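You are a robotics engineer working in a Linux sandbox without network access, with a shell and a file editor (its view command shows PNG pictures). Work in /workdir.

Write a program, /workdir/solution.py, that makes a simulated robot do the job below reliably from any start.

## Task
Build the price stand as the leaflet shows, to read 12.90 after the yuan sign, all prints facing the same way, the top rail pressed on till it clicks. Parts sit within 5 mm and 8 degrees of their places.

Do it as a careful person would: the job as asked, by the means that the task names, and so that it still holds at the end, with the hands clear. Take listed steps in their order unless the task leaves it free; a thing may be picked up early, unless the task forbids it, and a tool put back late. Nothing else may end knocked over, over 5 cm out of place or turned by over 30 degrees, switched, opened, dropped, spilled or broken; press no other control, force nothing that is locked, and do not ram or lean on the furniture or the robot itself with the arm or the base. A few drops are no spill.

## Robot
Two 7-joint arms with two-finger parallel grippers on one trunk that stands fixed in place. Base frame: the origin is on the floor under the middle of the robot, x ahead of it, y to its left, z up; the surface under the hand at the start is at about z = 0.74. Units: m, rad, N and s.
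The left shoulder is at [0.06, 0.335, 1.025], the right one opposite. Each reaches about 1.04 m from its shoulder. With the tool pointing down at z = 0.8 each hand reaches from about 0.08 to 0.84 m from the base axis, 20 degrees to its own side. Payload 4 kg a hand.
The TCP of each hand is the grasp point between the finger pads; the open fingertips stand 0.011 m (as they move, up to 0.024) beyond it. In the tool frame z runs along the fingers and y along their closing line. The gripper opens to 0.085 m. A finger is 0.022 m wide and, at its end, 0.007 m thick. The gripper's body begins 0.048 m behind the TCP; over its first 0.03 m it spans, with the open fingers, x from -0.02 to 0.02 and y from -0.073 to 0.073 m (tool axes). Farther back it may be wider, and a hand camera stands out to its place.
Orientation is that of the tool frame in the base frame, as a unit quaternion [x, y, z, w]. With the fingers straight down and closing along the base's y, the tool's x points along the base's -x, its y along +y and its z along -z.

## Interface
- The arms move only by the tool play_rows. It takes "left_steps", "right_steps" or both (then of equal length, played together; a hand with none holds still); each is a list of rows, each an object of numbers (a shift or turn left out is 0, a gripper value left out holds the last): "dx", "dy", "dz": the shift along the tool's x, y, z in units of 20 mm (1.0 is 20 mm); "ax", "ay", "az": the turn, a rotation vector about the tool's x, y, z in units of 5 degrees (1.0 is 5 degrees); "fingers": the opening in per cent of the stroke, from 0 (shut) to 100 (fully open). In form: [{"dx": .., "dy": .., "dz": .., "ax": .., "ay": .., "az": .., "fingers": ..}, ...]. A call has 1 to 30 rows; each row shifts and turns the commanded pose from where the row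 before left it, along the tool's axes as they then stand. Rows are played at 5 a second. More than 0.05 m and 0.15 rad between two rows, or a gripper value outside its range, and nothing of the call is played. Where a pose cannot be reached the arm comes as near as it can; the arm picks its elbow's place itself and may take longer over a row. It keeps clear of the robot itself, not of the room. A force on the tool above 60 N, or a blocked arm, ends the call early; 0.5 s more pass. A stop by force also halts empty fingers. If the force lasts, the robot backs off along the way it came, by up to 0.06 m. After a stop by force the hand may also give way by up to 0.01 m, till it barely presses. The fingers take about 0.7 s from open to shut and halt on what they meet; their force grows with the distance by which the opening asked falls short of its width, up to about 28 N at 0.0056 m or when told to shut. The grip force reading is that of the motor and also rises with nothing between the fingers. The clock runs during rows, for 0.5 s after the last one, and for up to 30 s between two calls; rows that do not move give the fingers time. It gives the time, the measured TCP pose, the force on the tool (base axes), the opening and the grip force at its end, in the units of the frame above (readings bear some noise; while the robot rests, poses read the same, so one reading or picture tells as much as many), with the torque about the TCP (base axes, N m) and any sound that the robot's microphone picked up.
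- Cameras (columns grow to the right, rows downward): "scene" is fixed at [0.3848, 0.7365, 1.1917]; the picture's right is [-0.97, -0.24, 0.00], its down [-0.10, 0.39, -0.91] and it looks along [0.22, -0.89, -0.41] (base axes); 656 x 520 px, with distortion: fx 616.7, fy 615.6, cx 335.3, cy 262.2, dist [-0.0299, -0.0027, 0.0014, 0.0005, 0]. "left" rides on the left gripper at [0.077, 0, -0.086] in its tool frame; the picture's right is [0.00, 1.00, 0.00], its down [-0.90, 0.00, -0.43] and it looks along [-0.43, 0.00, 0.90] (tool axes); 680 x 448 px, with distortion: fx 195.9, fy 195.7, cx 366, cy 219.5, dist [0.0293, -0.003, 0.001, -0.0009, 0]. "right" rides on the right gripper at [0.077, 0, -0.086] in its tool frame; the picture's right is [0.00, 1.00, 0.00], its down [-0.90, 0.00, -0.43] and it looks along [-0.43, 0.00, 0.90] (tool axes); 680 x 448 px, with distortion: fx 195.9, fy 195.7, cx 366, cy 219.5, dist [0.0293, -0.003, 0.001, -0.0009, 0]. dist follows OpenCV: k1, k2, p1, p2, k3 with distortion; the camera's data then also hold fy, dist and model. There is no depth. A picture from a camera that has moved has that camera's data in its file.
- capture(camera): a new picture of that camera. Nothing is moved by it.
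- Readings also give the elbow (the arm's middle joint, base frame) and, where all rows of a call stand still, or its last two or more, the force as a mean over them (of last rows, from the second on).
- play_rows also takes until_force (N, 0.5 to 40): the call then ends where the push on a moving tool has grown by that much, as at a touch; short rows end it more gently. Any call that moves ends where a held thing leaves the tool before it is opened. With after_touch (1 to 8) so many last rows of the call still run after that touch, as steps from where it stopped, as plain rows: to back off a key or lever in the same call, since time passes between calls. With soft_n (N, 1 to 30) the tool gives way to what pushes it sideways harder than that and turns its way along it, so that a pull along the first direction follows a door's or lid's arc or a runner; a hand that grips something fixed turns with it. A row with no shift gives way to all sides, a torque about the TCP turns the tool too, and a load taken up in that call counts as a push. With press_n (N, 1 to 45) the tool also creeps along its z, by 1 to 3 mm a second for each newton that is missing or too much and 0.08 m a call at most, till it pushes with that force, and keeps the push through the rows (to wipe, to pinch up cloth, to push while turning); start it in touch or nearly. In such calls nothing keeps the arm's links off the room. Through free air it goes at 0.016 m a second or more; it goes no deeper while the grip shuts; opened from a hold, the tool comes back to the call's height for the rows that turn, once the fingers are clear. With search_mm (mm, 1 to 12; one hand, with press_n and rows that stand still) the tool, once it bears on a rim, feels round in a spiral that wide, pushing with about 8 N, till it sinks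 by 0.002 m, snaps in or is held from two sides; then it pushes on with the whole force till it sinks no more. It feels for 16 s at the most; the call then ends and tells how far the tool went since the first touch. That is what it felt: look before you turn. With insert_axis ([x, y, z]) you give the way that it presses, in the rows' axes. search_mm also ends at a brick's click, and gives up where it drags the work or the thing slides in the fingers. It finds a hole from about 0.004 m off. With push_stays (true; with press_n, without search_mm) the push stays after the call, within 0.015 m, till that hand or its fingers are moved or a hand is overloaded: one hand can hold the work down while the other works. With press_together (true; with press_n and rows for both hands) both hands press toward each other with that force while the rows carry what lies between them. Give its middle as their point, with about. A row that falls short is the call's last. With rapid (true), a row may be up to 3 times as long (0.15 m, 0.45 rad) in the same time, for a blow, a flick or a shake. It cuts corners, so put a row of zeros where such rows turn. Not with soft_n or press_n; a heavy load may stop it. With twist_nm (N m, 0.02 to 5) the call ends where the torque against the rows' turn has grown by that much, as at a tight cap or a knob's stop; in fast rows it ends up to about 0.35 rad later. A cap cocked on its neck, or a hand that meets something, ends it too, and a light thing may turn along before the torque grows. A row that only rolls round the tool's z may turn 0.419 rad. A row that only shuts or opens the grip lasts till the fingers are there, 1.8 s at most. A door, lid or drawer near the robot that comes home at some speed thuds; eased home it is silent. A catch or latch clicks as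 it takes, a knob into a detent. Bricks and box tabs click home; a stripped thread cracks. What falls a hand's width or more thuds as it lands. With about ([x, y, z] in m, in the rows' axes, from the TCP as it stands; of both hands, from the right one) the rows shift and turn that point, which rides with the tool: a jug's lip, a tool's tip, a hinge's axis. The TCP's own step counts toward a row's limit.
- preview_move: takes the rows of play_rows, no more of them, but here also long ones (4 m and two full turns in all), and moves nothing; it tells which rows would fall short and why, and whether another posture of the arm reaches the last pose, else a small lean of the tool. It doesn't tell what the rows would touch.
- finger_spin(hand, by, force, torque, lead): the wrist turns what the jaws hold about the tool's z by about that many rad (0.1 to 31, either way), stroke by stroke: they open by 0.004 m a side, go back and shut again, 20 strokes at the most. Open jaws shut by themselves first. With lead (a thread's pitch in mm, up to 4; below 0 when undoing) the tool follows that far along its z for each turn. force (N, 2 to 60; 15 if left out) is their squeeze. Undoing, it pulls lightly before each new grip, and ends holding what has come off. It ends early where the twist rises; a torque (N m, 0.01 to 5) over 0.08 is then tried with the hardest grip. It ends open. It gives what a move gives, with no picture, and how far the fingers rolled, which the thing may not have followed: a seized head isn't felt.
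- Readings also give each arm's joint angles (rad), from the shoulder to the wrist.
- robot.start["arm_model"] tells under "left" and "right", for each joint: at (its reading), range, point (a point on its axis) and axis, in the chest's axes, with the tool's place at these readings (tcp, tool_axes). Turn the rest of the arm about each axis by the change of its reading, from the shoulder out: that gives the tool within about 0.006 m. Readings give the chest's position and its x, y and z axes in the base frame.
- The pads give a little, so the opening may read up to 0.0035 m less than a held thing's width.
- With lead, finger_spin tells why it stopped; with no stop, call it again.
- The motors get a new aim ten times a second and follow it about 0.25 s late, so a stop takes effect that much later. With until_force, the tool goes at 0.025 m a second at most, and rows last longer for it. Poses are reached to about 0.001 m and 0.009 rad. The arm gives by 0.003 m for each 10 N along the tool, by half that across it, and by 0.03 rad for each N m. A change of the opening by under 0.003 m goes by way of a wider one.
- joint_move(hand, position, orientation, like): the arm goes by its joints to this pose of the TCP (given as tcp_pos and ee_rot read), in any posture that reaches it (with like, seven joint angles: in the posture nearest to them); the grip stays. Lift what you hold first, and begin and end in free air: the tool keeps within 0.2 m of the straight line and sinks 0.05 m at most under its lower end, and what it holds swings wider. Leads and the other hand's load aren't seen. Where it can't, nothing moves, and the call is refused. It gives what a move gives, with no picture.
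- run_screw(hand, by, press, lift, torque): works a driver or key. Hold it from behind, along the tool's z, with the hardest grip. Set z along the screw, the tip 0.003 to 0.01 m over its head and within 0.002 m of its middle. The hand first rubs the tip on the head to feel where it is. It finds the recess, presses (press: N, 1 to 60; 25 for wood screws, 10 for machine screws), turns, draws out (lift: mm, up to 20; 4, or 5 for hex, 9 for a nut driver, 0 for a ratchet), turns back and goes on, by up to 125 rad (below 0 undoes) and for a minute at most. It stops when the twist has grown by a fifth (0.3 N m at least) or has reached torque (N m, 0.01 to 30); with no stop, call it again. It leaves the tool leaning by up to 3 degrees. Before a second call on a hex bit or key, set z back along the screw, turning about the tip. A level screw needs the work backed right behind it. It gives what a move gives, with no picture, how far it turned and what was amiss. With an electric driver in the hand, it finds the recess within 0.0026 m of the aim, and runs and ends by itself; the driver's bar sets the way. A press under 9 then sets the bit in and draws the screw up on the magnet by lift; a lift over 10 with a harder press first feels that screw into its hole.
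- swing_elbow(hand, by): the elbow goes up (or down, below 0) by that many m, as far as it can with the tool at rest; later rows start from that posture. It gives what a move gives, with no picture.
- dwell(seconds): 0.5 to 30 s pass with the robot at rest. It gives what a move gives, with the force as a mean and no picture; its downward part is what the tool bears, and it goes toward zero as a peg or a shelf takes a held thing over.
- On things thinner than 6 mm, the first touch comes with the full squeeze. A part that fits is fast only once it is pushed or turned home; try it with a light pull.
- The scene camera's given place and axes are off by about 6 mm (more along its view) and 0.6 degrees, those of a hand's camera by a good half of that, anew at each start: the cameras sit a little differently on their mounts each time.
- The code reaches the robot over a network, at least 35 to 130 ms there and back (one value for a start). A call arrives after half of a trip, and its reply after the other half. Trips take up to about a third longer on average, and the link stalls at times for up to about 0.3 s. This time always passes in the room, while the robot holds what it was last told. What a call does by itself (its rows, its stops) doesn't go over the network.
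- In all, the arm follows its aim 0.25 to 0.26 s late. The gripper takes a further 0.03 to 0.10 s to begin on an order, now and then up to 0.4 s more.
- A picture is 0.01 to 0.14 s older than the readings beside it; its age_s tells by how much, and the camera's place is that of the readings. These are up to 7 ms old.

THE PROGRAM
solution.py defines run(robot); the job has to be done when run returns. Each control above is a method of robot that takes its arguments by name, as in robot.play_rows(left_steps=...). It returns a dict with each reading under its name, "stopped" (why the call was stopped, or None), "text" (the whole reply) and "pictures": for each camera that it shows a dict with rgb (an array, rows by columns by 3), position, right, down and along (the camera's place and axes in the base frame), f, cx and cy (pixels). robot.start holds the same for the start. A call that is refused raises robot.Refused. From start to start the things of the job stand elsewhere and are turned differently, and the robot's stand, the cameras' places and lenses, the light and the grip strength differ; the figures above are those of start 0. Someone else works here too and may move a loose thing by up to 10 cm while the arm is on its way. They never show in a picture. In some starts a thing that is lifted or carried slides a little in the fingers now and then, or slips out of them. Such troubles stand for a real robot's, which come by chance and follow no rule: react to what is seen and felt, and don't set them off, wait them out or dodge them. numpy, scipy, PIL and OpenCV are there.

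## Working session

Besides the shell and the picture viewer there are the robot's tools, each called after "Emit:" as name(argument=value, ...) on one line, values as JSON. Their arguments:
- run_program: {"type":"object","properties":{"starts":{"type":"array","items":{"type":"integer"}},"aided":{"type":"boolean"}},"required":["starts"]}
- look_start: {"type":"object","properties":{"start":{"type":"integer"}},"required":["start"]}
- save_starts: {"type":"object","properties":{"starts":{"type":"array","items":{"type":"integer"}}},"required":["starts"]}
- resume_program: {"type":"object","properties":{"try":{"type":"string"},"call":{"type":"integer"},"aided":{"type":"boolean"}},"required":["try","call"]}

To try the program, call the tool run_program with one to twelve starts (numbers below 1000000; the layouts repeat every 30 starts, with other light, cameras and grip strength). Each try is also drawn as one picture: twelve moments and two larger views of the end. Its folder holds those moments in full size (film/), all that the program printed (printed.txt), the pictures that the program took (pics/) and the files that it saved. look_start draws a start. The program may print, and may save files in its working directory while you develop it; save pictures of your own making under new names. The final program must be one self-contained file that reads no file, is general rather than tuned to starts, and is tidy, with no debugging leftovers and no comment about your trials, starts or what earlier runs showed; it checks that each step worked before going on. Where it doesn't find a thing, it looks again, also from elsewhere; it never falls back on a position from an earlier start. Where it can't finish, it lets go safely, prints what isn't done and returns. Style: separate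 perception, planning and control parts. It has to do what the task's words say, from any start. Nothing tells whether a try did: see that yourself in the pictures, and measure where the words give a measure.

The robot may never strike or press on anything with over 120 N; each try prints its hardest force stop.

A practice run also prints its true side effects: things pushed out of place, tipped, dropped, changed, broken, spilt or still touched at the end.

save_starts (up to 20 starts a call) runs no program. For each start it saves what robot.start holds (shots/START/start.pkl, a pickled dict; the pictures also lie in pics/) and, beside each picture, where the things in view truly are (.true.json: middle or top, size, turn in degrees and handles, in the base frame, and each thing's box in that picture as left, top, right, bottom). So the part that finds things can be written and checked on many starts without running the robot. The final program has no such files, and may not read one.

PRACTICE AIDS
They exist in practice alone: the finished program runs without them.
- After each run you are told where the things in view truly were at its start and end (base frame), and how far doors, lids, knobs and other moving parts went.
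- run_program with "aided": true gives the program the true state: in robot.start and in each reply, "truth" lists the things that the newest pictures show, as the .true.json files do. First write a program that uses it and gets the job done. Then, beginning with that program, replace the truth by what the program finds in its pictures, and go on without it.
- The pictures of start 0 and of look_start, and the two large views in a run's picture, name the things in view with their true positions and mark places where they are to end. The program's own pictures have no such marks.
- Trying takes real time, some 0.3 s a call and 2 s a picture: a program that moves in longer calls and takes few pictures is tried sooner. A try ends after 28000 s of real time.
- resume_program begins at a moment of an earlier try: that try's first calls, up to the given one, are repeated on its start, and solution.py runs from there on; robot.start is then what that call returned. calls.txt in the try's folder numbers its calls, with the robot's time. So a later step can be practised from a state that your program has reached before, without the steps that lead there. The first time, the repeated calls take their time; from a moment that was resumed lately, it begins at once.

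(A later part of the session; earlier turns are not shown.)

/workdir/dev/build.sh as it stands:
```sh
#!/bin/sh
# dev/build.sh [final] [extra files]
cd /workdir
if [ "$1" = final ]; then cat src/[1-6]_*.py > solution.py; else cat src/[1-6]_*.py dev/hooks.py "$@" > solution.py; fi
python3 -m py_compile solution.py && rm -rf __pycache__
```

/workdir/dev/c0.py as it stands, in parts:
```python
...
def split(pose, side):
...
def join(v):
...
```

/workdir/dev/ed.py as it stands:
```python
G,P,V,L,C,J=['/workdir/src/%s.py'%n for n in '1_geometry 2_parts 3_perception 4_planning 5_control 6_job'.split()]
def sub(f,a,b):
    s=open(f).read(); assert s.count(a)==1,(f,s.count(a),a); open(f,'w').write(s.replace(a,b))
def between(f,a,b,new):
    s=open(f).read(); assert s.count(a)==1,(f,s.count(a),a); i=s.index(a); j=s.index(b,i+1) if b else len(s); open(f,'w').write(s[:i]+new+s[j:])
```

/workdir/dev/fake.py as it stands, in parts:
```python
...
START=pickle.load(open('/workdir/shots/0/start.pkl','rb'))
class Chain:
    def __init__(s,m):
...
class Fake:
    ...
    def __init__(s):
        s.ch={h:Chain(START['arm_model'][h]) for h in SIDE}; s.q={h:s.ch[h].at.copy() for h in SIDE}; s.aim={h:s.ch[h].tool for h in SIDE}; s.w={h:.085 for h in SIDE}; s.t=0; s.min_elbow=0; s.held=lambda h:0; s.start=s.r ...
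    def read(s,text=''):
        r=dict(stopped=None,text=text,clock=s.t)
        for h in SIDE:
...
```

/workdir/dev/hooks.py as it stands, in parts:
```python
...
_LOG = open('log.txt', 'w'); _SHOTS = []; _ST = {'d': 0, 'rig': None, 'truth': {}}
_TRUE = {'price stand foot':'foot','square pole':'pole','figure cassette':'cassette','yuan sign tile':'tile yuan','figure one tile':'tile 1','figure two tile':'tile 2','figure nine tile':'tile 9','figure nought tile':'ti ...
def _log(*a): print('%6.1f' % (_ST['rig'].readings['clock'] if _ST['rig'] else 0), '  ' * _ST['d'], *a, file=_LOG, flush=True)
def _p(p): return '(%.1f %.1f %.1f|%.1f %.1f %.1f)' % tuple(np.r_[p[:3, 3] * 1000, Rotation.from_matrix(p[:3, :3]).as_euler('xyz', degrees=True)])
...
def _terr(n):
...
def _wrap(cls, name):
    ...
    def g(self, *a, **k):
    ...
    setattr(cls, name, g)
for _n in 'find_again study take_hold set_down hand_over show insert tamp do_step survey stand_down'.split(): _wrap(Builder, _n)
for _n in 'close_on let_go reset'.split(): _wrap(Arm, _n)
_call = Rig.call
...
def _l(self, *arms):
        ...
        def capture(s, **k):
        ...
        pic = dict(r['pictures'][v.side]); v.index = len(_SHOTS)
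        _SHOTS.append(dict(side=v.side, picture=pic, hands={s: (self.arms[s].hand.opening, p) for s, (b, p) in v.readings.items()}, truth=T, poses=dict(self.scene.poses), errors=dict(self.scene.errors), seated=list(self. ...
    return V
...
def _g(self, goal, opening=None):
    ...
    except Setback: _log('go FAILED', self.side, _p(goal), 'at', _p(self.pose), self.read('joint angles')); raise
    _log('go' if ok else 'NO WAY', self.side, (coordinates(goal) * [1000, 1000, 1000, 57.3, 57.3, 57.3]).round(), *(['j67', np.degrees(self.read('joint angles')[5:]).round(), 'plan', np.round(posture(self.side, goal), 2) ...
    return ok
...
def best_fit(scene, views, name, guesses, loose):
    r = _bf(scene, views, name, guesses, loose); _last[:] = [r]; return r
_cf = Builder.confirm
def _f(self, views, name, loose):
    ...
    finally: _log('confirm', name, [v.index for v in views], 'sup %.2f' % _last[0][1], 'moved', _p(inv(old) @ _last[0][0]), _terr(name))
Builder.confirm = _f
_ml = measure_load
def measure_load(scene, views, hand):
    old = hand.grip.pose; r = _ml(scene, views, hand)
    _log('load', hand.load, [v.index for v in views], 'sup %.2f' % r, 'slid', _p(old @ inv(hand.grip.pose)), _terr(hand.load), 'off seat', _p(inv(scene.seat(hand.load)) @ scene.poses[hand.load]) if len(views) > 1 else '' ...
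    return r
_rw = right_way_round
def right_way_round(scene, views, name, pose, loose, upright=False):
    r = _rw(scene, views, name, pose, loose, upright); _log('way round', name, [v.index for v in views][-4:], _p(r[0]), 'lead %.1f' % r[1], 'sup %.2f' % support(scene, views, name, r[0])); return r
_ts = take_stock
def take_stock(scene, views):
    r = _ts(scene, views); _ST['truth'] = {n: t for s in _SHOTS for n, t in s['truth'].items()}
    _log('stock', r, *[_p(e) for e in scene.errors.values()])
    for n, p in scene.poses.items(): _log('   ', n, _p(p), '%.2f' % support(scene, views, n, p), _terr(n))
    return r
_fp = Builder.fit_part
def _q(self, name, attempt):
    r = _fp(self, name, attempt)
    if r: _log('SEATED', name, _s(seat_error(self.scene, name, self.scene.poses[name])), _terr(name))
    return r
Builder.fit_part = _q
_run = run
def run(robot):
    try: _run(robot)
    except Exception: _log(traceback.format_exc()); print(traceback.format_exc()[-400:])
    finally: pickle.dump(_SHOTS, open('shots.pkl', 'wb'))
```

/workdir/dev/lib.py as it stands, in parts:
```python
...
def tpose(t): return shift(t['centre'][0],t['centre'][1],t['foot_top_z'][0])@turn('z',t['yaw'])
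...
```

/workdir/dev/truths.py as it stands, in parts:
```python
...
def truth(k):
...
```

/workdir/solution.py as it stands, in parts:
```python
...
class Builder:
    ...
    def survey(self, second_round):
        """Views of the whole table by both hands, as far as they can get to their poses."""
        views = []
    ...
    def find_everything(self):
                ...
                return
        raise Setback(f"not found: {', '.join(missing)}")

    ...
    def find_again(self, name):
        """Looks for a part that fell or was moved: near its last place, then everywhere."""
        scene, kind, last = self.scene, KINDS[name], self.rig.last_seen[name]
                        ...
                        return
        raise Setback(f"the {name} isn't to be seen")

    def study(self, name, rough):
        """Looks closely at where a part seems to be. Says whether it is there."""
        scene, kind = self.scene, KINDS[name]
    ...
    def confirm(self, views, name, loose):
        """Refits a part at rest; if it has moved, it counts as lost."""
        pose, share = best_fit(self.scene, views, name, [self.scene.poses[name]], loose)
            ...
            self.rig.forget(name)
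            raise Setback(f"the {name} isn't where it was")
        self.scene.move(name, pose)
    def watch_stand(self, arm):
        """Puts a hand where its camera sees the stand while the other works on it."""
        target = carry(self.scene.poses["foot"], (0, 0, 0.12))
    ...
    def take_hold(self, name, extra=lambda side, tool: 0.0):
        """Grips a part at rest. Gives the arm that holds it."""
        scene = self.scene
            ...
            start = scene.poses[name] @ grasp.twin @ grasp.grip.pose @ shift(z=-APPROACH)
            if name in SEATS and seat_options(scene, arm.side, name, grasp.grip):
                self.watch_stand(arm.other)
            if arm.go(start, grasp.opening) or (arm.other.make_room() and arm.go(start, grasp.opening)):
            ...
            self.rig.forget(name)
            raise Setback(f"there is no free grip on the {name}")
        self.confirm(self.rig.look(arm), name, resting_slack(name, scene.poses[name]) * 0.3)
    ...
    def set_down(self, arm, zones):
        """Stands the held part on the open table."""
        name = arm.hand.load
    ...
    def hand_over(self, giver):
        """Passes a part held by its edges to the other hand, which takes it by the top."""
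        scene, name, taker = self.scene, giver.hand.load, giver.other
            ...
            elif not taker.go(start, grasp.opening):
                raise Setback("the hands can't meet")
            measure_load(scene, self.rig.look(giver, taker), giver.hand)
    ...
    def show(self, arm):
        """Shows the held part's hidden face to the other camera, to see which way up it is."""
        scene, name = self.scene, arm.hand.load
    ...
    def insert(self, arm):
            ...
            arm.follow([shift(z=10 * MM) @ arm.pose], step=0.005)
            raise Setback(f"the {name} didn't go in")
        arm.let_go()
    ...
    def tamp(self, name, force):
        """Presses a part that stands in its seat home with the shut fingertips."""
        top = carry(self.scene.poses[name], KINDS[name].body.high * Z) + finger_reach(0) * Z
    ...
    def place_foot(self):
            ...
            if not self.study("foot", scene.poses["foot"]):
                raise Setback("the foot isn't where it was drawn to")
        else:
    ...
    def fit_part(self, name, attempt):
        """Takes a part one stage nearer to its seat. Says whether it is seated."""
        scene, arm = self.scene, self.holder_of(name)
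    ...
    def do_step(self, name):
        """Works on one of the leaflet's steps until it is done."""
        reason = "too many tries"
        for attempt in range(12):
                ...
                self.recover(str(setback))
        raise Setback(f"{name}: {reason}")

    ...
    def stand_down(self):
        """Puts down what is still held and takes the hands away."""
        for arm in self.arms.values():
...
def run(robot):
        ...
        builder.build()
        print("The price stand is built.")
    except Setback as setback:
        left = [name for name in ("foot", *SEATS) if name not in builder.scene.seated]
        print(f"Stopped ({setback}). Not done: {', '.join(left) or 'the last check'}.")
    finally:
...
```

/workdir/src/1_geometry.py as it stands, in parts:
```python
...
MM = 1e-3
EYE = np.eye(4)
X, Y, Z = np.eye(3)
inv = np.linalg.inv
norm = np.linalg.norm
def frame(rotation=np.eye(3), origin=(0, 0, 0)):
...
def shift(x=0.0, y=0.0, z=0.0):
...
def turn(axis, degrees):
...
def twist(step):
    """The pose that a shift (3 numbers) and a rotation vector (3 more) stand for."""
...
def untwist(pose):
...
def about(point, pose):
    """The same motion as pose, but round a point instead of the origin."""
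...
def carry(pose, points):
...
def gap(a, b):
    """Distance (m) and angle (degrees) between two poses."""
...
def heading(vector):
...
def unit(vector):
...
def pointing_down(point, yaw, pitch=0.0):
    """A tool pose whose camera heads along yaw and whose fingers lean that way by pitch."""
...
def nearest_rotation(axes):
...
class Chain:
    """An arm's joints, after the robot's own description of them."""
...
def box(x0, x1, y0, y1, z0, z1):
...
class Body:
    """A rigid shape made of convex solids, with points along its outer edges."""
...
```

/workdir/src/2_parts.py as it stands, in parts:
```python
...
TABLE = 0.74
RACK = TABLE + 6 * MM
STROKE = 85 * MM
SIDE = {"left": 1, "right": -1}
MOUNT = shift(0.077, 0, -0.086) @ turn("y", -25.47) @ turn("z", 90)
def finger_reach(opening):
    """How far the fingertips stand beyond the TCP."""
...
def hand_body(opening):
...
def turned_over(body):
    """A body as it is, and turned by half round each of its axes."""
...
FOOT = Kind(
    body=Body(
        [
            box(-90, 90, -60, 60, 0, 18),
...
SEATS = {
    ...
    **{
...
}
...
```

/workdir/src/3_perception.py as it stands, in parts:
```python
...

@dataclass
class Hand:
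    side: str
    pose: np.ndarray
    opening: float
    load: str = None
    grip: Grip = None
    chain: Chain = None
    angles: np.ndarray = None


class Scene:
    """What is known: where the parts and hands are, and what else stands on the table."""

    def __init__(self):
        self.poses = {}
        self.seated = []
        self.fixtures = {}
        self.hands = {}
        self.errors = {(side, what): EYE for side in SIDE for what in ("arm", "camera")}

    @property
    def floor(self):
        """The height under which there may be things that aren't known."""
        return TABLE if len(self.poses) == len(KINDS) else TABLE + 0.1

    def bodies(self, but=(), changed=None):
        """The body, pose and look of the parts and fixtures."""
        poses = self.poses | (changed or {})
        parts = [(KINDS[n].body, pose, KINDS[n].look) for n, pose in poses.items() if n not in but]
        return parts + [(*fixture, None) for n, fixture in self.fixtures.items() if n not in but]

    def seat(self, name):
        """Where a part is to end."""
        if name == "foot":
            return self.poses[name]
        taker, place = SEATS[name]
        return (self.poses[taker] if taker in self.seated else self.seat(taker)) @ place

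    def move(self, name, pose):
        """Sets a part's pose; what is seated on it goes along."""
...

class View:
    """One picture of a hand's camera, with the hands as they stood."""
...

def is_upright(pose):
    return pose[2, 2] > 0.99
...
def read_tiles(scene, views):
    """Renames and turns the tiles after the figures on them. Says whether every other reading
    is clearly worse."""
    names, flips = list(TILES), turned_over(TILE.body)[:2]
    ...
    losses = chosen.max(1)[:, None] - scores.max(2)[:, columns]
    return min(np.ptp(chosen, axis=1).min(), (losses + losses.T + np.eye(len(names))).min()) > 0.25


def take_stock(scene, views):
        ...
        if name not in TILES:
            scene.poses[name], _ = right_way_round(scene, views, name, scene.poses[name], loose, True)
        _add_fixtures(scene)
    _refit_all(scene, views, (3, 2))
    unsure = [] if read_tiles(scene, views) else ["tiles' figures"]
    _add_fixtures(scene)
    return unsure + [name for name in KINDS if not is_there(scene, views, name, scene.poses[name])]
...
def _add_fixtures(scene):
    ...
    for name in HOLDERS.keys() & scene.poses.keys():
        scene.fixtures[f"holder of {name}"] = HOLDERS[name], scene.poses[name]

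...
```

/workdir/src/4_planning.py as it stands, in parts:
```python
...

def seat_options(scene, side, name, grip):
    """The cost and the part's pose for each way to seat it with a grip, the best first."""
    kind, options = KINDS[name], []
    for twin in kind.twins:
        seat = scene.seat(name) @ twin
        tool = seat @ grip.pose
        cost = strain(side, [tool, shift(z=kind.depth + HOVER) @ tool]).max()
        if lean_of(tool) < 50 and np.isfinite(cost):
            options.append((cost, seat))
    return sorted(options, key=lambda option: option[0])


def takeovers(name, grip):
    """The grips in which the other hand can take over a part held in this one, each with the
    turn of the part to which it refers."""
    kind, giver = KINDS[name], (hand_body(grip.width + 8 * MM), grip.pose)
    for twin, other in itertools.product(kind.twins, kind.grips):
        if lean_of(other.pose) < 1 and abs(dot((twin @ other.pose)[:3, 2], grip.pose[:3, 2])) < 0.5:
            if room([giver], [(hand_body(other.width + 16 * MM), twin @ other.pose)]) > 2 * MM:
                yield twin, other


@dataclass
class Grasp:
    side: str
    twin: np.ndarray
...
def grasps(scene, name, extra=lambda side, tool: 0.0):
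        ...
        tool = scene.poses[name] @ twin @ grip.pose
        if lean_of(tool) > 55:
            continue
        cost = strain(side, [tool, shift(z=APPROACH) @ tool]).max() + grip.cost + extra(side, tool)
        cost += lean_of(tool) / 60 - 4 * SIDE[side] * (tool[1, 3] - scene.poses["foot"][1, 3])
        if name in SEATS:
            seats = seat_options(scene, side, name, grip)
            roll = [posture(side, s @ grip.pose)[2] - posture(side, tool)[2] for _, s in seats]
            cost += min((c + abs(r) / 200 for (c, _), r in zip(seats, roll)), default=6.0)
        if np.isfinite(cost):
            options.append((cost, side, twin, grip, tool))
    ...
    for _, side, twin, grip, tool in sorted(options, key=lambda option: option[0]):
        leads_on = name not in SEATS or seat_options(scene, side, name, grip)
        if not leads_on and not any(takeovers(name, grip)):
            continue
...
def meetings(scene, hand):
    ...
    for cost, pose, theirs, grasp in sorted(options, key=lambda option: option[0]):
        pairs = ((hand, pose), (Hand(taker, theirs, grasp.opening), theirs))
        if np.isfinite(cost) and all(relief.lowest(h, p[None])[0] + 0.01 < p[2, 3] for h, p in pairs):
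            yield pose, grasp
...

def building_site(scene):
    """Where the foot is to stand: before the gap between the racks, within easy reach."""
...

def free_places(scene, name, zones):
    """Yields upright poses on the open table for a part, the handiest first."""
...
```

```bash
cd /workdir && cat > src/5_control.py <<'E'
# ======================================================================================
# Control
# ======================================================================================

ELBOW_UP = [0.0, 0.5, -0.3, 1.5, 0.15, 1.15, 1.5]
ROW_KEYS = ("dx", "dy", "dz", "ax", "ay", "az")
ROW_UNITS = np.repeat([0.02, np.radians(5)], 3)


class Setback(Exception):
    """A step didn't go as planned; the scene says how things stand now."""

    def __init__(self, reason, stuck=None):
        super().__init__(reason)
        self.stuck = stuck  # the arm that needs a fresh posture


class Rig:
    """The link to the robot, and both arms."""

    def __init__(self, robot, scene):
        self.robot, self.scene, self.readings = robot, scene, robot.start
        self.snaps = 0
        self.arms = {side: Arm(self, side) for side in SIDE}

    def call(self, control, **arguments):
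        try:
            self.readings = getattr(self.robot, control)(**arguments)
        except self.robot.Refused as refusal:
            raise Setback(f"{control} was refused: {refusal}") from refusal
        heard = [line for line in self.readings["text"].splitlines() if line.startswith("heard")]
        self.snaps += any("snap" in line or "click" in line for line in heard)
        for arm in self.arms.values():
            arm.update()
        for arm in self.arms.values():
            arm.check_load()
        return self.readings["stopped"]

    def look(self, *arms):
        """A new view from each of these arms' cameras."""
        views = []
        for arm in arms:
            picture = self.robot.capture(camera=arm.side)["pictures"][arm.side]
            axes = [picture[axis] for axis in ("right", "down", "along")]
            tool = frame(nearest_rotation(axes), picture["position"]) @ inv(MOUNT)
            arm.offsets.append(tool[:3, 3] - arm.reading[:3, 3])
            arm.update()
            tools = {arm.side: tool, arm.other.side: arm.other.offset @ arm.other.reading}
            hands = {s: (hand_body(self.scene.hands[s].opening), tools[s]) for s in SIDE}
            views.append(View(arm.side, picture, hands, self.scene))
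        return views


class Arm:
    """Moves one hand, and keeps the scene's record of it up to date."""

    def __init__(self, rig, side):
        self.rig, self.scene, self.side = rig, rig.scene, side
        self.offsets = []  # of the camera's given place from the pose that is read
        start = rig.robot.start
        chest = frame(nearest_rotation(start["chest axes"]), start["chest position"])
        self.hand = self.scene.hands[side] = Hand(side, Chain(start["arm_model"][side], chest))
        self.update()

    def read(self, what):
        return self.rig.readings[f"{self.side}_{what}"]

    @property
    def other(self):
        return self.rig.arms[other_side(self.side)]

    @property
    def reading(self):
        return frame(Rotation.from_quat(self.read("ee_rot")).as_matrix(), self.read("tcp_pos"))

    @property
    def offset(self):
        return shift(*np.median(self.offsets, axis=0)) if self.offsets else EYE

    @property
    def pose(self):
        return self.scene.errors[self.side, "arm"] @ self.offset @ self.reading

    def update(self):
        hand = self.hand
        hand.pose, hand.opening = self.pose, self.read("gripper_width")
        hand.angles = np.array(self.read("joint angles"))
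        if hand.load:
            self.scene.poses[hand.load] = hand.pose @ inv(hand.grip.pose)

    def check_load(self):
        name = self.hand.load
        if name and self.hand.opening < max(1.5 * MM, self.hand.grip.width - 7 * MM):
            self.hand.load = None
            self.scene.forget(name)
            raise Setback(f"the {name} left the fingers")

    # ---- Short moves ----

    def play(self, rows, **options):
        """Plays rows. Says whether they were stopped, which only a guard may do."""
        stopped = self.rig.call("play_rows", **{f"{self.side}_steps": rows}, **options)
        if stopped and not options:
            raise Setback(f"the {self.side} arm was stopped: {stopped}", self)
        return bool(stopped)

    def follow(self, poses, step=0.04, opening=None, **options):
        """Goes through poses in straight lines. Says whether a guard stopped it."""
        aims = [self.pose]
        for goal in poses:
            start, whole = aims[-1], untwist(inv(aims[-1]) @ goal)
            count = int(max(norm(whole[:3]) / step, norm(whole[3:]) / 0.145)) + 1
            aims += [start @ twist(whole * (k + 1) / count) for k in range(count)]
        steps = [untwist(inv(a) @ b) / ROW_UNITS for a, b in zip(aims, aims[1:])]
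        rows = [dict(zip(ROW_KEYS, values.tolist())) for values in steps]
        if opening is not None:
            rows[0]["fingers"] = min(100.0, 100 * opening / STROKE)
        size = 30 if options else 14
        for first in range(0, len(rows), size):
            if self.play(rows[first : first + size], **options):
                return True
            distance, angle = gap(self.pose, aims[min(first + size, len(rows))])
            if not options and (distance > 0.016 or angle > 6):
                raise Setback(f"the {self.side} arm fell short", self)
        return False

    def settle(self, goal):
        """Goes to a pose nearby as exactly as the arm can."""
        self.follow([goal], step=0.01)
        for _ in range(4):
            error = self.pose[:3, 3] - goal[:3, 3]
            if norm(error[:2]) < 0.6 * MM and abs(error[2]) < MM and gap(self.pose, goal)[1] < 0.4:
                break
            self.follow([shift(z=2 * MM) @ goal, goal])

    def lift(self, height, step=0.008):
        self.follow([shift(z=height) @ self.pose], step)

    def back_off(self, distance):
        self.follow([self.pose @ shift(z=-distance)], step=0.015)

    def press(self, force, rows, **options):
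        """Pushes straight down for the time of some rows."""
        down = (-self.pose[2, :3]).tolist()
        self.play([{}] * rows, press_n=force, insert_axis=down, **options)

    # ---- Long moves ----

    def go(self, goal, opening=None):
        """Goes to a pose over whatever is in the way. Says whether there was a way."""
        widest = max(self.hand.opening, opening or 0)
        poses = route(self.scene, replace(self.hand, opening=widest), goal)
        if poses is None:
            return False
        if poses[0, 2, 3] > self.pose[2, 3] + 3 * MM:
            self.follow(poses[:1], step=0.025)
        self.follow([*poses[2:-1:2], poses[-1]], opening=opening)
        sag = SHOULDER[2] + elbow_and_wrist(self.side, self.pose)[0][2] - self.read("elbow")[2]
        if sag > 0.02:
            self.rig.call("swing_elbow", hand=self.side, by=sag - 5 * MM)
        if poses[-1, 2, 3] > goal[2, 3] + MM:
            self.follow([goal], step=0.025)
        return True

    def go_past(self, goal, opening=None):
        """As go, but if need be after the other hand has made room."""
        return self.go(goal, opening) or (self.other.make_room() and self.go(goal, opening))

    def go_first(self, choices, goal_of=lambda choice: choice, opening=None):
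        """Goes to the first of some choices to which there is a way. Gives that choice."""
        for choice in itertools.islice(choices, 8):
            if self.go_past(goal_of(choice), opening):
                return choice
        raise Setback(f"the {self.side} hand finds no way", self)

    def park(self):
        """Takes the hand out of the way. Says whether that changed anything."""
        goal = park_pose(self.side)
        return gap(self.pose, goal)[0] > 0.02 and self.go(goal)

    def make_room(self):
        return not self.hand.load and self.park()

    def home(self):
        """Goes by the joints from high up to the park pose, with the elbow up."""
        goal = park_pose(self.side)
        pose = {
            "position": goal[:3, 3].tolist(),
            "orientation": Rotation.from_matrix(goal[:3, :3]).as_quat().tolist(),
        }
        self.rig.call("joint_move", hand=self.side, like=ELBOW_UP, **pose)

    def free_itself(self):
        """Gets out of a posture from which the arm can't go on."""
        with suppress(Setback):
            self.park()
        if gap(self.pose, park_pose(self.side))[0] > 0.05:
            inward = shift(min(0, 0.55 - self.pose[0, 3]) / 2, 0, 1.12 - self.pose[2, 3])
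            with suppress(Setback):
                self.follow([shift(z=0.06) @ self.pose, inward @ self.pose], step=0.02)
        self.home()

    # ---- The fingers ----

    def set_fingers(self, opening):
        self.play([{"fingers": min(100.0, 100 * opening / STROKE)}])

    def close_on(self, name, grasp):
        """Comes in to a grasp from just behind it, shuts the fingers and checks the width."""
        grip, tool = grasp.grip, grasp.tool(self.scene.poses[name])
        on_edges = abs(grip.pose[1, 2]) > 0.9
        self.settle(tool @ shift(z=-30 * MM))
        if on_edges:
            touched = self.follow([tool @ shift(z=-3 * MM)], until_force=4)
            touched = touched or self.follow([tool @ shift(z=4 * MM)], step=MM, until_force=2.5)
        else:
            touched = self.follow([tool], step=0.005, until_force=5)
        if carry(inv(tool), self.pose[:3, 3])[2] < -4 * MM:
            self.back_off(30 * MM)
            raise Setback(f"the fingers met something on the way to the {name}")
        if touched:
            self.back_off(finger_reach(grip.width) - finger_reach(grasp.opening) + 0.5 * MM)
        self.set_fingers(0)
        if not max(1.5 * MM, grip.width - 3.5 * MM) < self.hand.opening < grip.width + 2.5 * MM:
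            self.set_fingers(grasp.opening)
            self.back_off(30 * MM)
            raise Setback(f"the fingers didn't close on the {name} as they should")
        slide = carry(inv(tool), self.pose[:3, 3]) * [1, 0, 1]
        self.hand.load = name
        self.hand.grip = self.hand.first_grip = replace(grip, pose=grip.pose @ shift(*slide))
        self.update()

    def let_go(self, spare=12 * MM):
        """Opens the fingers a little and draws them back."""
        self.hand.load = None
        self.set_fingers(self.hand.grip.width + spare)
        self.back_off(APPROACH)


E
cat > src/6_job.py <<'E'
# ======================================================================================
# The job
# ======================================================================================

STEPS = ("foot", *SEATS)


class Scout:
    """Takes the cameras to where they are needed, and keeps the scene true to what they see."""

    def __init__(self, rig):
        self.rig, self.scene, self.arms = rig, rig.scene, rig.arms
        self.posts = {}  # for each hand, from where it last watched the stand

    def survey(self, second_round):
        """Views of the whole table by both hands, as far as they can get to their poses."""
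        views = []
        for side, arm in self.arms.items():
            arm.other.park()
            for pose in survey_poses(side, second_round):
                with suppress(Setback):
                    if not arm.hand.load and arm.go(pose, STROKE):
                        views += self.rig.look(arm)
        return views

    def look_round(self, target, distance, count, but=()):
        """Views of a point from several sides, by the nearer hand as far as it can."""
        free = [arm for arm in self.arms.values() if not arm.hand.load]
        free.sort(key=lambda arm: norm(arm.pose[:2, 3] + 0.5 * SHOULDER[:2] * SIDE[arm.side] * Y[:2] - target[:2]))
        views = []
        for arm in [arm for arm in free for _ in range(count)]:
            merit = fresh_angle(views, target)
            with suppress(Setback):
                arm.go_first(viewpoints(self.scene, arm.hand, target, distance, merit, but), opening=0)
                views += self.rig.look(arm)
            if len(views) == count:
                break
        return views

    def find_everything(self):
        scene, views = self.scene, self.survey(False)
        for attempt in range(3):
            missing = take_stock(scene, views)
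            for arm in self.arms.values():
                arm.update()
            if not missing:
                return
            views += self.survey(True) if attempt == 0 else []
            for name in [name for name in missing if name in scene.poses][:3]:
                views += self.look_round(scene.middle(name), 0.2, 2, but=[name])
        raise Setback(f"not found: {', '.join(missing)}")

    def find_again(self, name):
        """Looks for a part that fell or was moved: near its last place, then everywhere."""
        scene, kind, last = self.scene, KINDS[name], self.scene.lost[name]
        for arm in self.arms.values():
            if arm.hand.load:
                arm.park()
        near = np.r_[carry(last, kind.body.middle)[:2], TABLE + 0.03]
        area = np.repeat(near[:2], 2) + [-0.3, 0.3, -0.3, 0.3]
        usual = [last] + ([scene.seat(name)] if name in SEATS and "foot" in scene.poses else [])
        usual += [scene.fixtures[f"holder of {name}"][1]] if name in HOLDERS else []
        views, tried = [], []
        for attempt in range(3):
            views += self.survey(attempt == 2) if attempt else self.look_round(near, 0.27, 3)
            found = locate(scene, views, name, usual, TABLE_AREA if attempt else area)
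            for pose, share in found[:2]:
                middle = carry(pose, kind.body.middle)
                if share > 0.25 and all(norm(middle - other) > 0.01 for other in tried):
                    tried.append(middle)
                    if self.study(name, pose):
                        return
        raise Setback(f"the {name} isn't to be seen")

    def study(self, name, rough):
        """Looks closely at where a part seems to be. Says whether it is there."""
        scene, kind = self.scene, KINDS[name]
        scene.move(name, rough)
        middle = scene.middle(name)
        views = self.look_round(middle, 0.14 + 0.7 * kind.body.radius, 3, but=[name])
        scene.forget(name)
        area = np.repeat(middle[:2], 2) + [-0.08, 0.08, -0.08, 0.08]
        pose, _ = locate(scene, views, name, [rough], area)[0]
        pose, lead = right_way_round(scene, views, name, pose, rough)
        if support(scene, views, name, pose) < 0.45:
            return False
        scene.move(name, pose)
        scene.leads[name] = lead
        return True

    def confirm(self, views, name, loose):
        """Refits a part at rest; if it has moved, it counts as lost."""
        pose, share = best_fit(self.scene, views, name, [self.scene.poses[name]], loose)
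        distance, angle = gap(pose, self.scene.poses[name])
        if share < SURE or distance > 5 * MM or angle > 6:
            self.scene.forget(name)
            raise Setback(f"the {name} isn't where it was")
        self.scene.move(name, pose)

    def check_seat(self, views, name):
        """Finds where a part has come to rest that was left in its seat."""
        scene = self.scene
        guesses = [scene.poses[name], nearest_seat(scene, name)]
        pose, share = best_fit(scene, views, name, guesses, slack(1, 1, 3, 2, 1, 1))
        if share < SURE:
            scene.forget(name)
            raise Setback(f"the {name} isn't to be seen in its seat")
        scene.move(name, pose)

    def watch_stand(self, arm):
        """Puts a hand where its camera sees the stand while the other works on it."""
        post = inv(self.scene.poses["foot"]) @ arm.pose
        if arm.side not in self.posts or gap(post, self.posts[arm.side])[0] > 0.015:
            arm.go_first(watch_posts(self.scene, arm.hand), opening=0)
            self.posts[arm.side] = inv(self.scene.poses["foot"]) @ arm.pose

    def show(self, arm):
        """Shows the held part's hidden face to the other camera, to see which way up it is."""
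        scene, hand, name = self.scene, arm.hand, arm.hand.load
        arm.go_first(showings(scene, hand))
        facing = 8 * arm.pose[:3, 2]
        poses = viewpoints(scene, arm.other.hand, scene.middle(name), 0.19, lambda ways: ways @ facing, [name])
        arm.other.go_first(poses, opening=0)
        views = self.rig.look(arm, arm.other)
        measure_load(scene, views, hand)
        pose, scene.leads[name] = right_way_round(scene, views, name, scene.poses[name])
        hand.grip = hand.first_grip = replace(hand.grip, pose=inv(pose) @ arm.pose)
        arm.update()
        arm.other.park()


class Builder:
    """Goes through the leaflet's steps."""

    def __init__(self, robot):
        self.scene = Scene()
        self.rig = Rig(robot, self.scene)
        self.scout = Scout(self.rig)
        self.arms = self.rig.arms
        self.tamps = dict.fromkeys(SEATS, 0)
        self.pulls = 0
        self.clicked = False

    # ---- Handling ----

    def holder_of(self, name):
        return next((arm for arm in self.arms.values() if arm.hand.load == name), None)

    def take_hold(self, name, extra=lambda side, tool: 0.0):
        """Grips a part at rest. Gives the arm that holds it."""
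        scene = self.scene
        for grasp in itertools.islice(grasps(scene, name, extra), 6):
            arm = self.arms[grasp.side]
            if name in SEATS and seat_options(scene, arm.side, name, grasp.grip):
                self.scout.watch_stand(arm.other)
            if arm.go_past(grasp.tool(scene.poses[name]) @ shift(z=-APPROACH), grasp.opening):
                break
        else:
            scene.forget(name)
            raise Setback(f"there is no free grip on the {name}")
        self.scout.confirm(self.rig.look(arm), name, 0.3 * resting_slack(name, scene.poses[name]))
        try:
            arm.close_on(name, grasp)
        except Setback:
            scene.forget(name)
            raise
        return arm

    def pick_up(self, name):
        arm = self.take_hold(name)
        arm.lift(30 * MM)
        measure_load(self.scene, self.rig.look(arm), arm.hand)
        return arm

    def set_down(self, arm, zones):
        """Stands the held part on the open table."""
        grip = arm.hand.grip.pose
        places = (place @ grip for place in free_places(self.scene, arm.hand.load, zones))
        reachable = (tool for tool in places if np.isfinite(strain(arm.side, tool)))
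        tool = arm.go_first(reachable, lambda tool: shift(z=20 * MM) @ tool)
        arm.follow([shift(z=-4 * MM) @ tool], step=0.002, until_force=3)
        arm.let_go()

    def hand_over(self, giver):
        """Passes a part held by its edges to the other hand, which takes it by the top."""
        scene, name, taker = self.scene, giver.hand.load, giver.other
        taker.park()
        if not scene.is_oriented(name):
            self.scout.show(giver)
        _, grasp = giver.go_first(meetings(scene, giver.hand), lambda meeting: meeting[0])
        if not taker.go(grasp.tool(scene.poses[name]) @ shift(z=-0.08), grasp.opening):
            raise Setback("the hands can't meet", taker)
        measure_load(scene, self.rig.look(giver, taker), giver.hand)
        taker.follow([grasp.tool(scene.poses[name]) @ shift(z=-APPROACH)], step=0.015)
        measure_load(scene, self.rig.look(giver, taker), giver.hand)
        taker.close_on(name, grasp)
        giver.let_go(8 * MM)
        giver.back_off(30 * MM)
        giver.park()
        return taker

    def line_up(self, arm):
        """Brings the held part just over its seat, by both cameras. Gives the seat's turn."""
        scene, hand, name = self.scene, arm.hand, arm.hand.load
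        self.scout.watch_stand(arm.other)
        twins = [twin for _, twin in seat_options(scene, arm.side, name, hand.grip)]
        twin = arm.go_first(twins, lambda twin: over_seat(scene, hand, twin, HOVER))
        for _ in range(4):
            views = self.rig.look(arm, arm.other)
            self.scout.confirm(views, "foot", slack(2, 2, 0.5, 0.05, 0.05, 1))
            if SEATS[name][0] != "foot":
                self.scout.confirm(views, SEATS[name][0], slack(0.5, 0.5, 0.5, 0.5, 0.3, 1))
            measure_load(scene, views, hand)
            goal = over_seat(scene, hand, twin, 3 * MM)
            error = (arm.pose - goal)[:3, 3]
            if norm(error[:2]) < 0.8 * MM and abs(error[2]) < 2 * MM and gap(arm.pose, goal)[1] < 1:
                break
            arm.settle(goal)
        return twin

    def insert(self, arm):
        """Pushes the held part into its seat and lets go of it."""
        scene, hand, name = self.scene, arm.hand, arm.hand.load
        kind, twin, snaps = KINDS[name], self.line_up(arm), self.rig.snaps
        mouth = over_seat(scene, hand, twin, 0)
        if arm.follow([shift(z=-5 * MM) @ mouth], step=0.002, until_force=4):
            arm.press(5, 6, soft_n=2)
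        if arm.pose[2, 3] > mouth[2, 3] - 3 * MM:
            arm.press(kind.push, 5, search_mm=4)
        arm.press(kind.push, int(8 + 300 * kind.depth), soft_n=2)
        self.clicked |= name == "top rail" and self.rig.snaps > snaps
        measure_load(scene, self.rig.look(arm, arm.other), hand)
        if seating(scene, name) == "out":
            arm.lift(15 * MM)
            raise Setback(f"the {name} didn't go in")
        arm.let_go()
        self.scout.check_seat(self.rig.look(arm, arm.other), name)

    def tamp(self, name):
        """Presses a part that stands in its seat home with the shut fingertips."""
        scene, kind, snaps = self.scene, KINDS[name], self.rig.snaps
        self.tamps[name] += 1
        side, tool = tamping_pose(scene, name)
        arm = self.arms[side]
        self.scout.watch_stand(arm.other)
        arm.go_first([shift(z=0.02) @ tool], opening=0)
        arm.settle(shift(z=4 * MM) @ tool)
        arm.follow([shift(z=-3 * MM) @ tool], step=0.002, until_force=3)
        arm.press(kind.push * (1 + self.tamps[name] / 2), 15, soft_n=2)
        self.clicked |= name == "top rail" and self.rig.snaps > snaps
        arm.back_off(APPROACH)
        self.scout.check_seat(self.rig.look(arm, arm.other), name)

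    # ---- Steps ----

    def place_foot(self):
        """Works toward a free foot where both hands can build on it. Says whether it is so."""
        scene = self.scene
        way = pull_to_site(scene) if self.pulls < 3 and "pole" not in scene.seated else np.zeros(3)
        zones = building_zones(scene.poses["foot"], way)
        arm = self.holder_of("top rail")
        if "cassette" not in scene.seated and (arm or room([scene.body("top rail")], zones) < 5 * MM):
            self.set_down(arm or self.pick_up("top rail"), zones)
        elif way.any():
            arm = self.take_hold("foot", lambda _, tool: -2 * abs(tool[:3, 1] @ unit(way)))
            self.pulls += 1
            centred = np.array([np.clip(way[0], -abs(way[1]), abs(way[1])), way[1], 0])
            foot, stops = scene.poses["foot"], [shift(*step) @ arm.pose for step in (centred, way)]
            arm.follow(stops, step=0.005, until_force=28)
            arm.let_go(20 * MM)
            drawn, scene.poses["foot"] = stood("foot", scene.poses["foot"]), foot
            if not self.scout.study("foot", drawn):
                raise Setback("the foot isn't where it was drawn to")
        else:
            return True
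        return False

    def fit_part(self, name):
        """Takes a part one stage nearer to its seat. Says whether it is seated."""
        scene, arm = self.scene, self.holder_of(name)
        if arm is None:
            state = seating(scene, name)
            silent = name == "top rail" and not self.clicked
            if state != "out" and (state == "high" or silent) and self.tamps[name] < 2:
                self.tamp(name)
                return False
            if state == "home":
                return True
            if is_upright(scene.poses[name]) and not scene.is_oriented(name):
                if not self.scout.study(name, scene.poses[name]):
                    raise Setback(f"the {name} isn't where it was")
            arm, self.tamps[name] = self.pick_up(name), 0
        if not seat_options(scene, arm.side, name, arm.hand.grip):
            arm = self.hand_over(arm)
        self.insert(arm)
        return False

    def do_step(self, name):
        """Works on one of the leaflet's steps until it is done."""
        reason = "too many tries"
        for _ in range(14):
            try:
                for lost in sorted(self.scene.lost, key=list(KINDS).index):
                    self.scout.find_again(lost)
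                if self.place_foot() and (name == "foot" or self.fit_part(name)):
                    self.scene.seated.append(name)
                    return
            except Setback as setback:
                reason = setback
                with suppress(Setback):
                    self.rig.call("dwell", seconds=1)
                    if setback.stuck:
                        setback.stuck.free_itself()
        raise Setback(f"{name}: {reason}")

    def build(self):
        for arm in self.arms.values():
            arm.home()
        self.scout.find_everything()
        for name in STEPS:
            self.do_step(name)

    def stand_down(self):
        """Puts down what is still held and takes the hands away."""
        for arm in self.arms.values():
            with suppress(Setback):
                if arm.hand.load:
                    self.set_down(arm, [])
            with suppress(Setback):
                arm.park()


def run(robot):
    builder = Builder(robot)
    try:
        builder.build()
        print("The price stand is built.")
    except Setback as setback:
        left = [name for name in STEPS if name not in builder.scene.seated]
        print(f"Stopped ({setback}). Not done: {', '.join(left) or 'the last check'}.")
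    finally:
        builder.stand_down()
E
python3 - <<'E'
exec(open('/workdir/dev/ed.py').read())
between(V,'@dataclass\nclass Hand:','class View:','''@dataclass
class Hand:
    side: str
    chain: Chain
    angles: np.ndarray = None
    pose: np.ndarray = None
    opening: float = 0.0
    load: str = None
    grip: Grip = None
    first_grip: Grip = None  # as it was when the fingers shut


class Scene:
    """What is known: where the parts and hands are, and what else stands on the table."""

    def __init__(self):
        self.poses = {}
        self.lost = {}  # the last poses of parts that have to be found again
        self.leads = {}  # how clearly it was seen which way round a part is
        self.seated = []
        self.fixtures = {}
        self.hands = {}
        self.errors = {(side, what): EYE for side in SIDE for what in ("arm", "camera")}

    @property
    def floor(self):
        """The height under which there may be things that aren't known."""
        return TABLE if len(self.poses) == len(KINDS) else TABLE + 0.1

    def body(self, name):
        return KINDS[name].body, self.poses[name]

    def middle(self, name):
        return carry(self.poses[name], KINDS[name].body.middle)

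    def is_oriented(self, name):
        return self.leads.get(name, np.inf) > 1

    def bodies(self, but=(), changed=None):
        """The body, pose and look of the parts and fixtures."""
        poses = self.poses | (changed or {})
        parts = [(KINDS[n].body, pose, KINDS[n].look) for n, pose in poses.items() if n not in but]
        return parts + [(*fixture, None) for n, fixture in self.fixtures.items() if n not in but]

    def seat(self, name):
        """Where a part is to end."""
        taker, place = SEATS[name]
        return self.poses[taker] @ place

    def move(self, name, pose):
        """Sets a part's pose; what is seated on it goes along."""
        before = self.lost.pop(name) if name in self.lost else self.poses[name]
        for other in self.seated:
            if other in SEATS and SEATS[other][0] == name and other in self.poses:
                self.move(other, pose @ inv(before) @ self.poses[other])
        self.poses[name] = pose

    def forget(self, name):
        """Notes that a part is no longer where it was."""
        if name in self.poses:
            self.lost[name] = self.poses.pop(name)


''')
between(V,'def right_way_round(','def is_upright(','''def locate(scene, views, name, guesses, area):
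    """Where a part may be, however it lies, each pose with its support; the best first."""
    may_lie = name != "foot"
    found = search(KINDS[name], views, scene.bodies(), area, 4, may_lie)
    loose = LOOSE if may_lie else resting_slack(name, EYE)
    return ranked_fits(scene, views, name, guesses + found, loose)


def right_way_round(scene, views, name, pose, before=None, upright=False):
    """Of a pose and its half turns, the one that the outline and the print speak for, and
    its lead over the next. The foot is more likely to be turned as it was before."""
    kind, rated = KINDS[name], []
    for flip in turned_over(kind.body)[: 2 if upright or name == "foot" else 4]:
        if not any(np.allclose(flip, seen @ twin) for _, _, seen in rated for twin in kind.twins):
            turned, share = best_fit(scene, views, name, [pose @ flip], resting_slack(name, pose))
            score = 10 * share + print_match(scene, views, kind, turned, name)
            score += name == "foot" and before is not None and gap(before, turned)[1] < 60
            rated.append((score, turned, flip))
    rated.sort(key=lambda entry: -entry[0])
    return rated[0][1], rated[0][0] - rated[1][0] if len(rated) > 1 else np.inf


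''')
sub(V,'''            scene.poses[name], _ = right_way_round(scene, views, name, scene.poses[name], loose, True)
''','''            turned = right_way_round(scene, views, name, scene.poses[name], upright=True)
            scene.poses[name], scene.leads[name] = turned
''')
sub(V,'''    unsure = [] if read_tiles(scene, views) else ["tiles' figures"]
''','''    unsure = read_tiles(scene, views)
''')
sub(V,'''    """Renames and turns the tiles after the figures on them. Says whether every other reading
    is clearly worse."""''','''    """Renames and turns the tiles after the figures on them. Gives the names of those for
    which another reading is nearly as good."""''')
sub(V,'''    return min(np.ptp(chosen, axis=1).min(), (losses + losses.T + np.eye(len(names))).min()) > 0.25
''','''    leads = np.minimum(np.ptp(chosen, axis=1), (losses + losses.T + np.eye(len(names))).min(1))
    return [names[column] for column in columns[leads < 0.25]]
''')
between(V,'def measure_load(',None,'''def measure_load(scene, views, hand):
    """Finds how a held part now sits between the fingers. Gives the fit's support."""
    axes = abs(hand.grip.pose[:3, :3])
    loose = (slack(2, 0.3, 3, 0.5, 1.5, 0.7).reshape(2, 3) @ axes.T).ravel()
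    down = -hand.pose[2, :3] * [1, 0, 1]
    first, last = inv(hand.first_grip.pose), inv(hand.grip.pose)
    slips = [shift(*down * depth * MM) @ first for depth in (0, 6, 12, 19, -6)]
    swings = [about(15 * MM * Z, turn("y", a)) @ last for a in (0, -30, -18, -8, 8, 18, 30)]
    best = None, 0.0
    for guesses in (slips, swings):
        found = best_fit(scene, views, hand.load, hand.pose @ np.array(guesses), loose)
        best = found if found[1] > best[1] + 0.04 else best
        if best[1] > 0.6:
            break
    if best[1] > SURE:
        scene.poses[hand.load] = best[0]
        hand.grip = replace(hand.grip, pose=inv(best[0]) @ hand.pose)
    return best[1]


def nearest_seat(scene, name):
    """A part's seat, turned as near to the part's own turn as its shape allows."""
    seats = [scene.seat(name) @ twin for twin in KINDS[name].twins]
    return min(seats, key=lambda seat: gap(seat, scene.poses[name])[1])


def seating(scene, name):
    """Whether a part is "home" in its seat, stands "high" in it, or is "out" of it."""
    seat, pose = nearest_seat(scene, name), scene.poses[name]
    bottom = carry(inv(seat) @ scene.seat(name), np.zeros(3))
    error = carry(pose, bottom) - carry(seat, bottom)
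    if norm(error[:2]) > 4 * MM or gap(seat, pose)[1] > 8 or error[2] < -4 * MM:
        return "out"
    return "home" if error[2] < 2.8 * MM else "high" if error[2] < KINDS[name].depth - 3 * MM else "out"


''')
# planning
between(L,'def seat_options(','def takeovers(','''def seat_options(scene, side, name, grip):
    """The cost and the part's turn for each way to seat it with a grip, the best first."""
    kind, options = KINDS[name], []
    for twin in kind.twins:
        tool = scene.seat(name) @ twin @ grip.pose
        cost = strain(side, [tool, shift(z=kind.depth + HOVER) @ tool]).max()
        if lean_of(tool) < 50 and np.isfinite(cost):
            options.append((cost, twin))
    return sorted(options, key=lambda option: option[0])


def over_seat(scene, hand, twin, height):
    """The pose at which a hand holds its load at a height over the mouth of its seat."""
    return scene.seat(hand.load) @ shift(z=KINDS[hand.load].depth + height) @ twin @ hand.grip.pose


def tamping_pose(scene, name):
    """The hand, and its pose, whose shut fingertips best touch a part's top."""
    top = scene.middle(name) + Z * ((KINDS[name].body.high[2] / 2) + finger_reach(0))
    yaw = heading(scene.seat(name)[:3, 0])
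    tools = [(side, pointing_down(top, yaw + angle)) for side in SIDE for angle in (0, 180)]
    return min(tools, key=lambda pair: strain(*pair))


''')
sub(L,'''    opening: float


def grasps''','''    opening: float

    def tool(self, part):
        return part @ self.twin @ self.grip.pose


def grasps''')
sub(L,'''        if lean_of(tool) > 55:
''','''        if lean_of(tool) > 55 or scene.hands[side].load:
''')
between(L,'''        if name in SEATS:
            seats = seat_options''','        if np.isfinite(cost):','''        if in_turn:
            seats = seat_options(scene, side, name, grip)
            ends = [scene.seat(name) @ turned @ grip.pose for _, turned in seats]
            rolls = [abs(posture(side, end)[2] - posture(side, tool)[2]) for end in ends]
            cost += min((c + roll / 200 for (c, _), roll in zip(seats, rolls)), default=6.0)
''')
sub(L,'''    kind, options = KINDS[name], []
    for side, twin, grip in''','''    kind, options = KINDS[name], []
    in_turn = name in SEATS and SEATS[name][0] in scene.seated
    for side, twin, grip in''')
sub(L,'''        leads_on = name not in SEATS or seat_options(scene, side, name, grip)
''','''        leads_on = not in_turn or seat_options(scene, side, name, grip)
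''')
sub(L,'''        pairs = ((hand, pose), (Hand(taker, theirs, grasp.opening), theirs))
''','''        pairs = ((hand, pose), (replace(scene.hands[taker], opening=grasp.opening), theirs))
''')
between(L,'def building_site(','def free_places(','''def pull_to_site(scene):
    """The shift that brings the foot before the gap between the racks, within easy reach of
    both hands; zero if it is near enough."""
    (left, bench), (right, _) = scene.fixtures["left rack"], scene.fixtures["right rack"]
    mouth = carry(bench, (left.low[0], (left.low[1] + right.high[1]) / 2, 0))
    site = np.array([min(mouth[0] - 0.08, 0.47), mouth[1], 0])
    way = (site - carry(scene.poses["foot"], 12 * MM * Y)) * (X + Y)
    return way * (norm(way) > 0.035)


def building_zones(foot, way):
    """The room that the foot needs on a way, and then the stand and the hands at work on it."""
    stand = Body([box(-120, 120, -70, 70, 0, 20), box(-160, 160, -55, 80, 60, 260)], 10 * MM)
    passed = [(FOOT.body, shift(*way * share) @ foot) for share in np.linspace(0, 1, 5)]
    return [(stand, shift(*way) @ foot), *passed]


''')
sub(J,'''            if name in SEATS and seat_options(scene, arm.side, name, grasp.grip):
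''','''            if is_in_turn(scene, name) and seat_options(scene, arm.side, name, grasp.grip):
''')
sub(L,'''    in_turn = name in SEATS and SEATS[name][0] in scene.seated
''','''    in_turn = is_in_turn(scene, name)
''')
sub(L,'def seat_options(','''def is_in_turn(scene, name):
    """Whether a part's seat is ready for it."""
    return name in SEATS and SEATS[name][0] in scene.seated


def seat_options(''')
sub(J,'''        usual = [last] + ([scene.seat(name)] if name in SEATS and "foot" in scene.poses else [])
''','''        usual = [last] + ([scene.seat(name)] if is_in_turn(scene, name) else [])
''')
sub(J,'''        free.sort(key=lambda arm: norm(arm.pose[:2, 3] + 0.5 * SHOULDER[:2] * SIDE[arm.side] * Y[:2] - target[:2]))
''','''        free.sort(key=lambda arm: norm(arm.pose[:3, 3] - target) - 2 * SIDE[arm.side] * target[1])
''')
# hooks
H='/workdir/dev/hooks.py'
sub(H,'''for _n in 'find_again study take_hold set_down hand_over show insert tamp do_step survey stand_down'.split(): _wrap(Builder, _n)
for _n in 'close_on let_go reset'.split(): _wrap(Arm, _n)''','''for _n in 'take_hold set_down hand_over insert tamp do_step stand_down'.split(): _wrap(Builder, _n)
for _n in 'find_again study show survey'.split(): _wrap(Scout, _n)
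for _n in 'close_on free_itself'.split(): _wrap(Arm, _n)''')
sub(H,'''_cf = Builder.confirm''','''_cf = Scout.confirm''')
sub(H,'''Builder.confirm = _f''','''Scout.confirm = _f
_cs = Scout.check_seat
def _f2(self, views, name):
    try: _cs(self, views, name)
    finally: _log('check_seat', name, [v.index for v in views], 'sup %.2f' % _last[0][1], *(['off seat', _p(inv(nearest_seat(self.scene, name)) @ self.scene.poses[name]), seating(self.scene, name), _terr(name)] if name in self.scene.poses else []))
Scout.check_seat = _f2''')
sub(H,'''def right_way_round(scene, views, name, pose, loose, upright=False):
    r = _rw(scene, views, name, pose, loose, upright);''','''def right_way_round(scene, views, name, pose, *a, **k):
    r = _rw(scene, views, name, pose, *a, **k);''')
between(H,'_fp = Builder.fit_part','_run = run','')
sub(H,"_p(inv(scene.seat(hand.load)) @ scene.poses[hand.load]) if len(views) > 1 else ''","_p(inv(nearest_seat(scene, hand.load)) @ scene.poses[hand.load]) if len(views) > 1 else ''")
sub(H,"'slid', _p(old @ inv(hand.grip.pose))","'slid', _p(hand.first_grip.pose @ inv(hand.grip.pose))")
sub(H,"['j67', np.degrees(self.read('joint angles')[5:]).round(), 'plan', np.round(posture(self.side, goal), 2), 'elbow y', self.read('elbow')[1]]","['j67', np.degrees(self.read('joint angles')[5:]).round(), 'ey', self.read('elbow')[1]]")
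sub(H,"grips={s: (h.load, h.grip and (h.grip.pose, h.grip.width), h.pose)","fixtures={n: (b.corners, p) for n, (b, p) in self.scene.fixtures.items()}, grips={s: (h.load, h.grip and (h.grip.pose, h.grip.width, h.first_grip.pose), h.pose)")
E
python3 dev/truths.py | head -5; cat dev/truths.py; sh dev/build.sh
```

```text
0 pole [0.555, 0.07] foot [0.728, -0.066] -85.0 rail [0.66, 0.201, 0.758] 69.0
1 pole [0.555, 0.17] foot [0.625, 0.008] -11.0 rail [0.633, 0.303, 0.758] -73.0
2 pole [0.605, 0.17] foot [0.494, -0.031] 86.0 rail [0.581, 0.099, 0.752] -175.0
3 pole [0.555, 0.12] foot [0.68, -0.033] -108.0 rail [0.443, -0.051, 0.752] 90.0
4 pole [0.555, 0.17] foot [0.623, 0.017] -86.0 rail [0.446, 0.035, 0.752] -104.0
import json,glob
def truth(k):
    T={}
    for f in glob.glob(f'/workdir/shots/{k}/pics/*.true.json'):
        for t in json.load(open(f))['things']: T[t['name']]=t
    return T
if __name__=='__main__':
    for k in range(30):
        T=truth(k); f=T['price stand foot']; r=T['top rail']; p=T['square pole']['centre']
        print(k,'pole',p[:2],'foot',f['centre'][:2],f['yaw'],'rail',r['centre'],r['yaw'])
```

```bash
cd /workdir && python3 - <<'E'
exec(open('/workdir/dev/ed.py').read())
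F='/workdir/dev/fake.py'
s=open(F).read().replace('class Chain:','class FChain:').replace('h:Chain(','h:FChain(')
s=s.replace("r=dict(stopped=None,text=text,clock=s.t)","r={'stopped':None,'text':text,'clock':s.t,'arm_model':START['arm_model'],'chest axes':np.eye(3),'chest position':[0,0,1.0247]}")
open(F,'w').write(s)
E
cat > dev/dry.py <<'E'
# kinematic dry run of the whole job with perfect perception
exec(open('/workdir/dev/lib.py').read()); exec(open('/workdir/dev/fake.py').read())
from truths import truth
BASE={'pole':(.555,.17),'name plate':(.555,.29),'cassette':(.74,.26),'tile 9':(.55,-.14),'tile 5':(.55,-.2),'tile yuan':(.55,-.26),'tile 0':(.625,-.14),'tile 2':(.625,-.2),'tile 7':(.625,-.26),'tile 1':(.7,-.14),'star':(.7005,-.245)}
def layout(k):
    T=truth(k); d=np.array(T['square pole']['centre'][:2])-BASE['pole']
    P={n:shift(*(d+xy),RACK)@turn('z',-90) for n,xy in BASE.items()}
    P['foot']=tpose(T['price stand foot']); P['top rail']=tpose(T['top rail']); return P
LOG=[]
def dry(k,hook=None):
    LOG.clear(); rob=Fake(); b=Builder(rob); sc=b.scene; P=layout(k)
    def stock(): sc.poses=dict(P); _add_fixtures(sc); hook and hook(b,'stock')
    b.scout.find_everything=lambda:(b.scout.survey(False),stock())
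    b.rig.look=lambda *a:[type('V',(),{'pose':x.pose@MOUNT}) for x in a]
    b.scout.confirm=lambda *a:None
    def cs(v,n): hook and hook(b,n)
    b.scout.check_seat=cs
    globals()['measure_load']=lambda *a:1
    globals()['right_way_round']=lambda s,v,n,p,*a,**k:(p,5)
    globals()['locate']=lambda s,v,n,g,a:[(g[0],1)]
    globals()['support']=lambda *a:1
    co=Arm.close_on
    for a in b.arms.values():
        def close(n,g,a=a): rob.held=lambda h:g.grip.width; LOG.append('%s:%s%d/%d'%(n,a.side[0],g.grip.width*1000,lean_of(g.tool(sc.poses[n])))); co(a,n,g)
        a.close_on=close
        def press(f,r,a=a,**k):
            if a.hand.load:
                d=sc.poses[a.hand.load][2,3]-nearest_seat(sc,a.hand.load)[2,3]; a.follow([shift(z=-d)@a.pose],.005); b.clicked=True
        a.press=press
    init=Setback.__init__
    def ini(s,r,st=None): LOG.append('!!'+r); init(s,r,st)
    Setback.__init__=ini; t=time.time()
    try: b.build(); ok=True
    except Setback as e: ok=False
    b.stand_down(); Setback.__init__=init
    return ok,rob,b,time.time()-t
if __name__=='__main__':
  for k in map(int,sys.argv[1:]):
    ok,rob,b,t=dry(k)
    print(k,ok,'clock %.0f cpu %.0f elbow-wall %.2f'%(rob.t,t,rob.min_elbow-(layout(k)['pole'][1,3]-.75)),' '.join(l for l in LOG if not (l.startswith('tile') and l.endswith('r5/0')) and l not in('name plate:l4/0','pole:l16/0','star:r4/0'))[:400],flush=True)
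E
export OMP_NUM_THREADS=1; python3 dev/dry.py 0 1
```

```text
0 True clock 282 cpu 14 elbow-wall 0.32 foot:r28/15 cassette:l3/0 top rail:l20/0
1 True clock 325 cpu 134 elbow-wall 0.21 foot:l28/0 !!the left hand finds no way !!the left hand finds no way !!the left hand finds no way !!the right hand finds no way !!the right hand finds no way !!the right hand finds no way !!the right hand finds no way cassette:l3/0 top rail:l20/0
```

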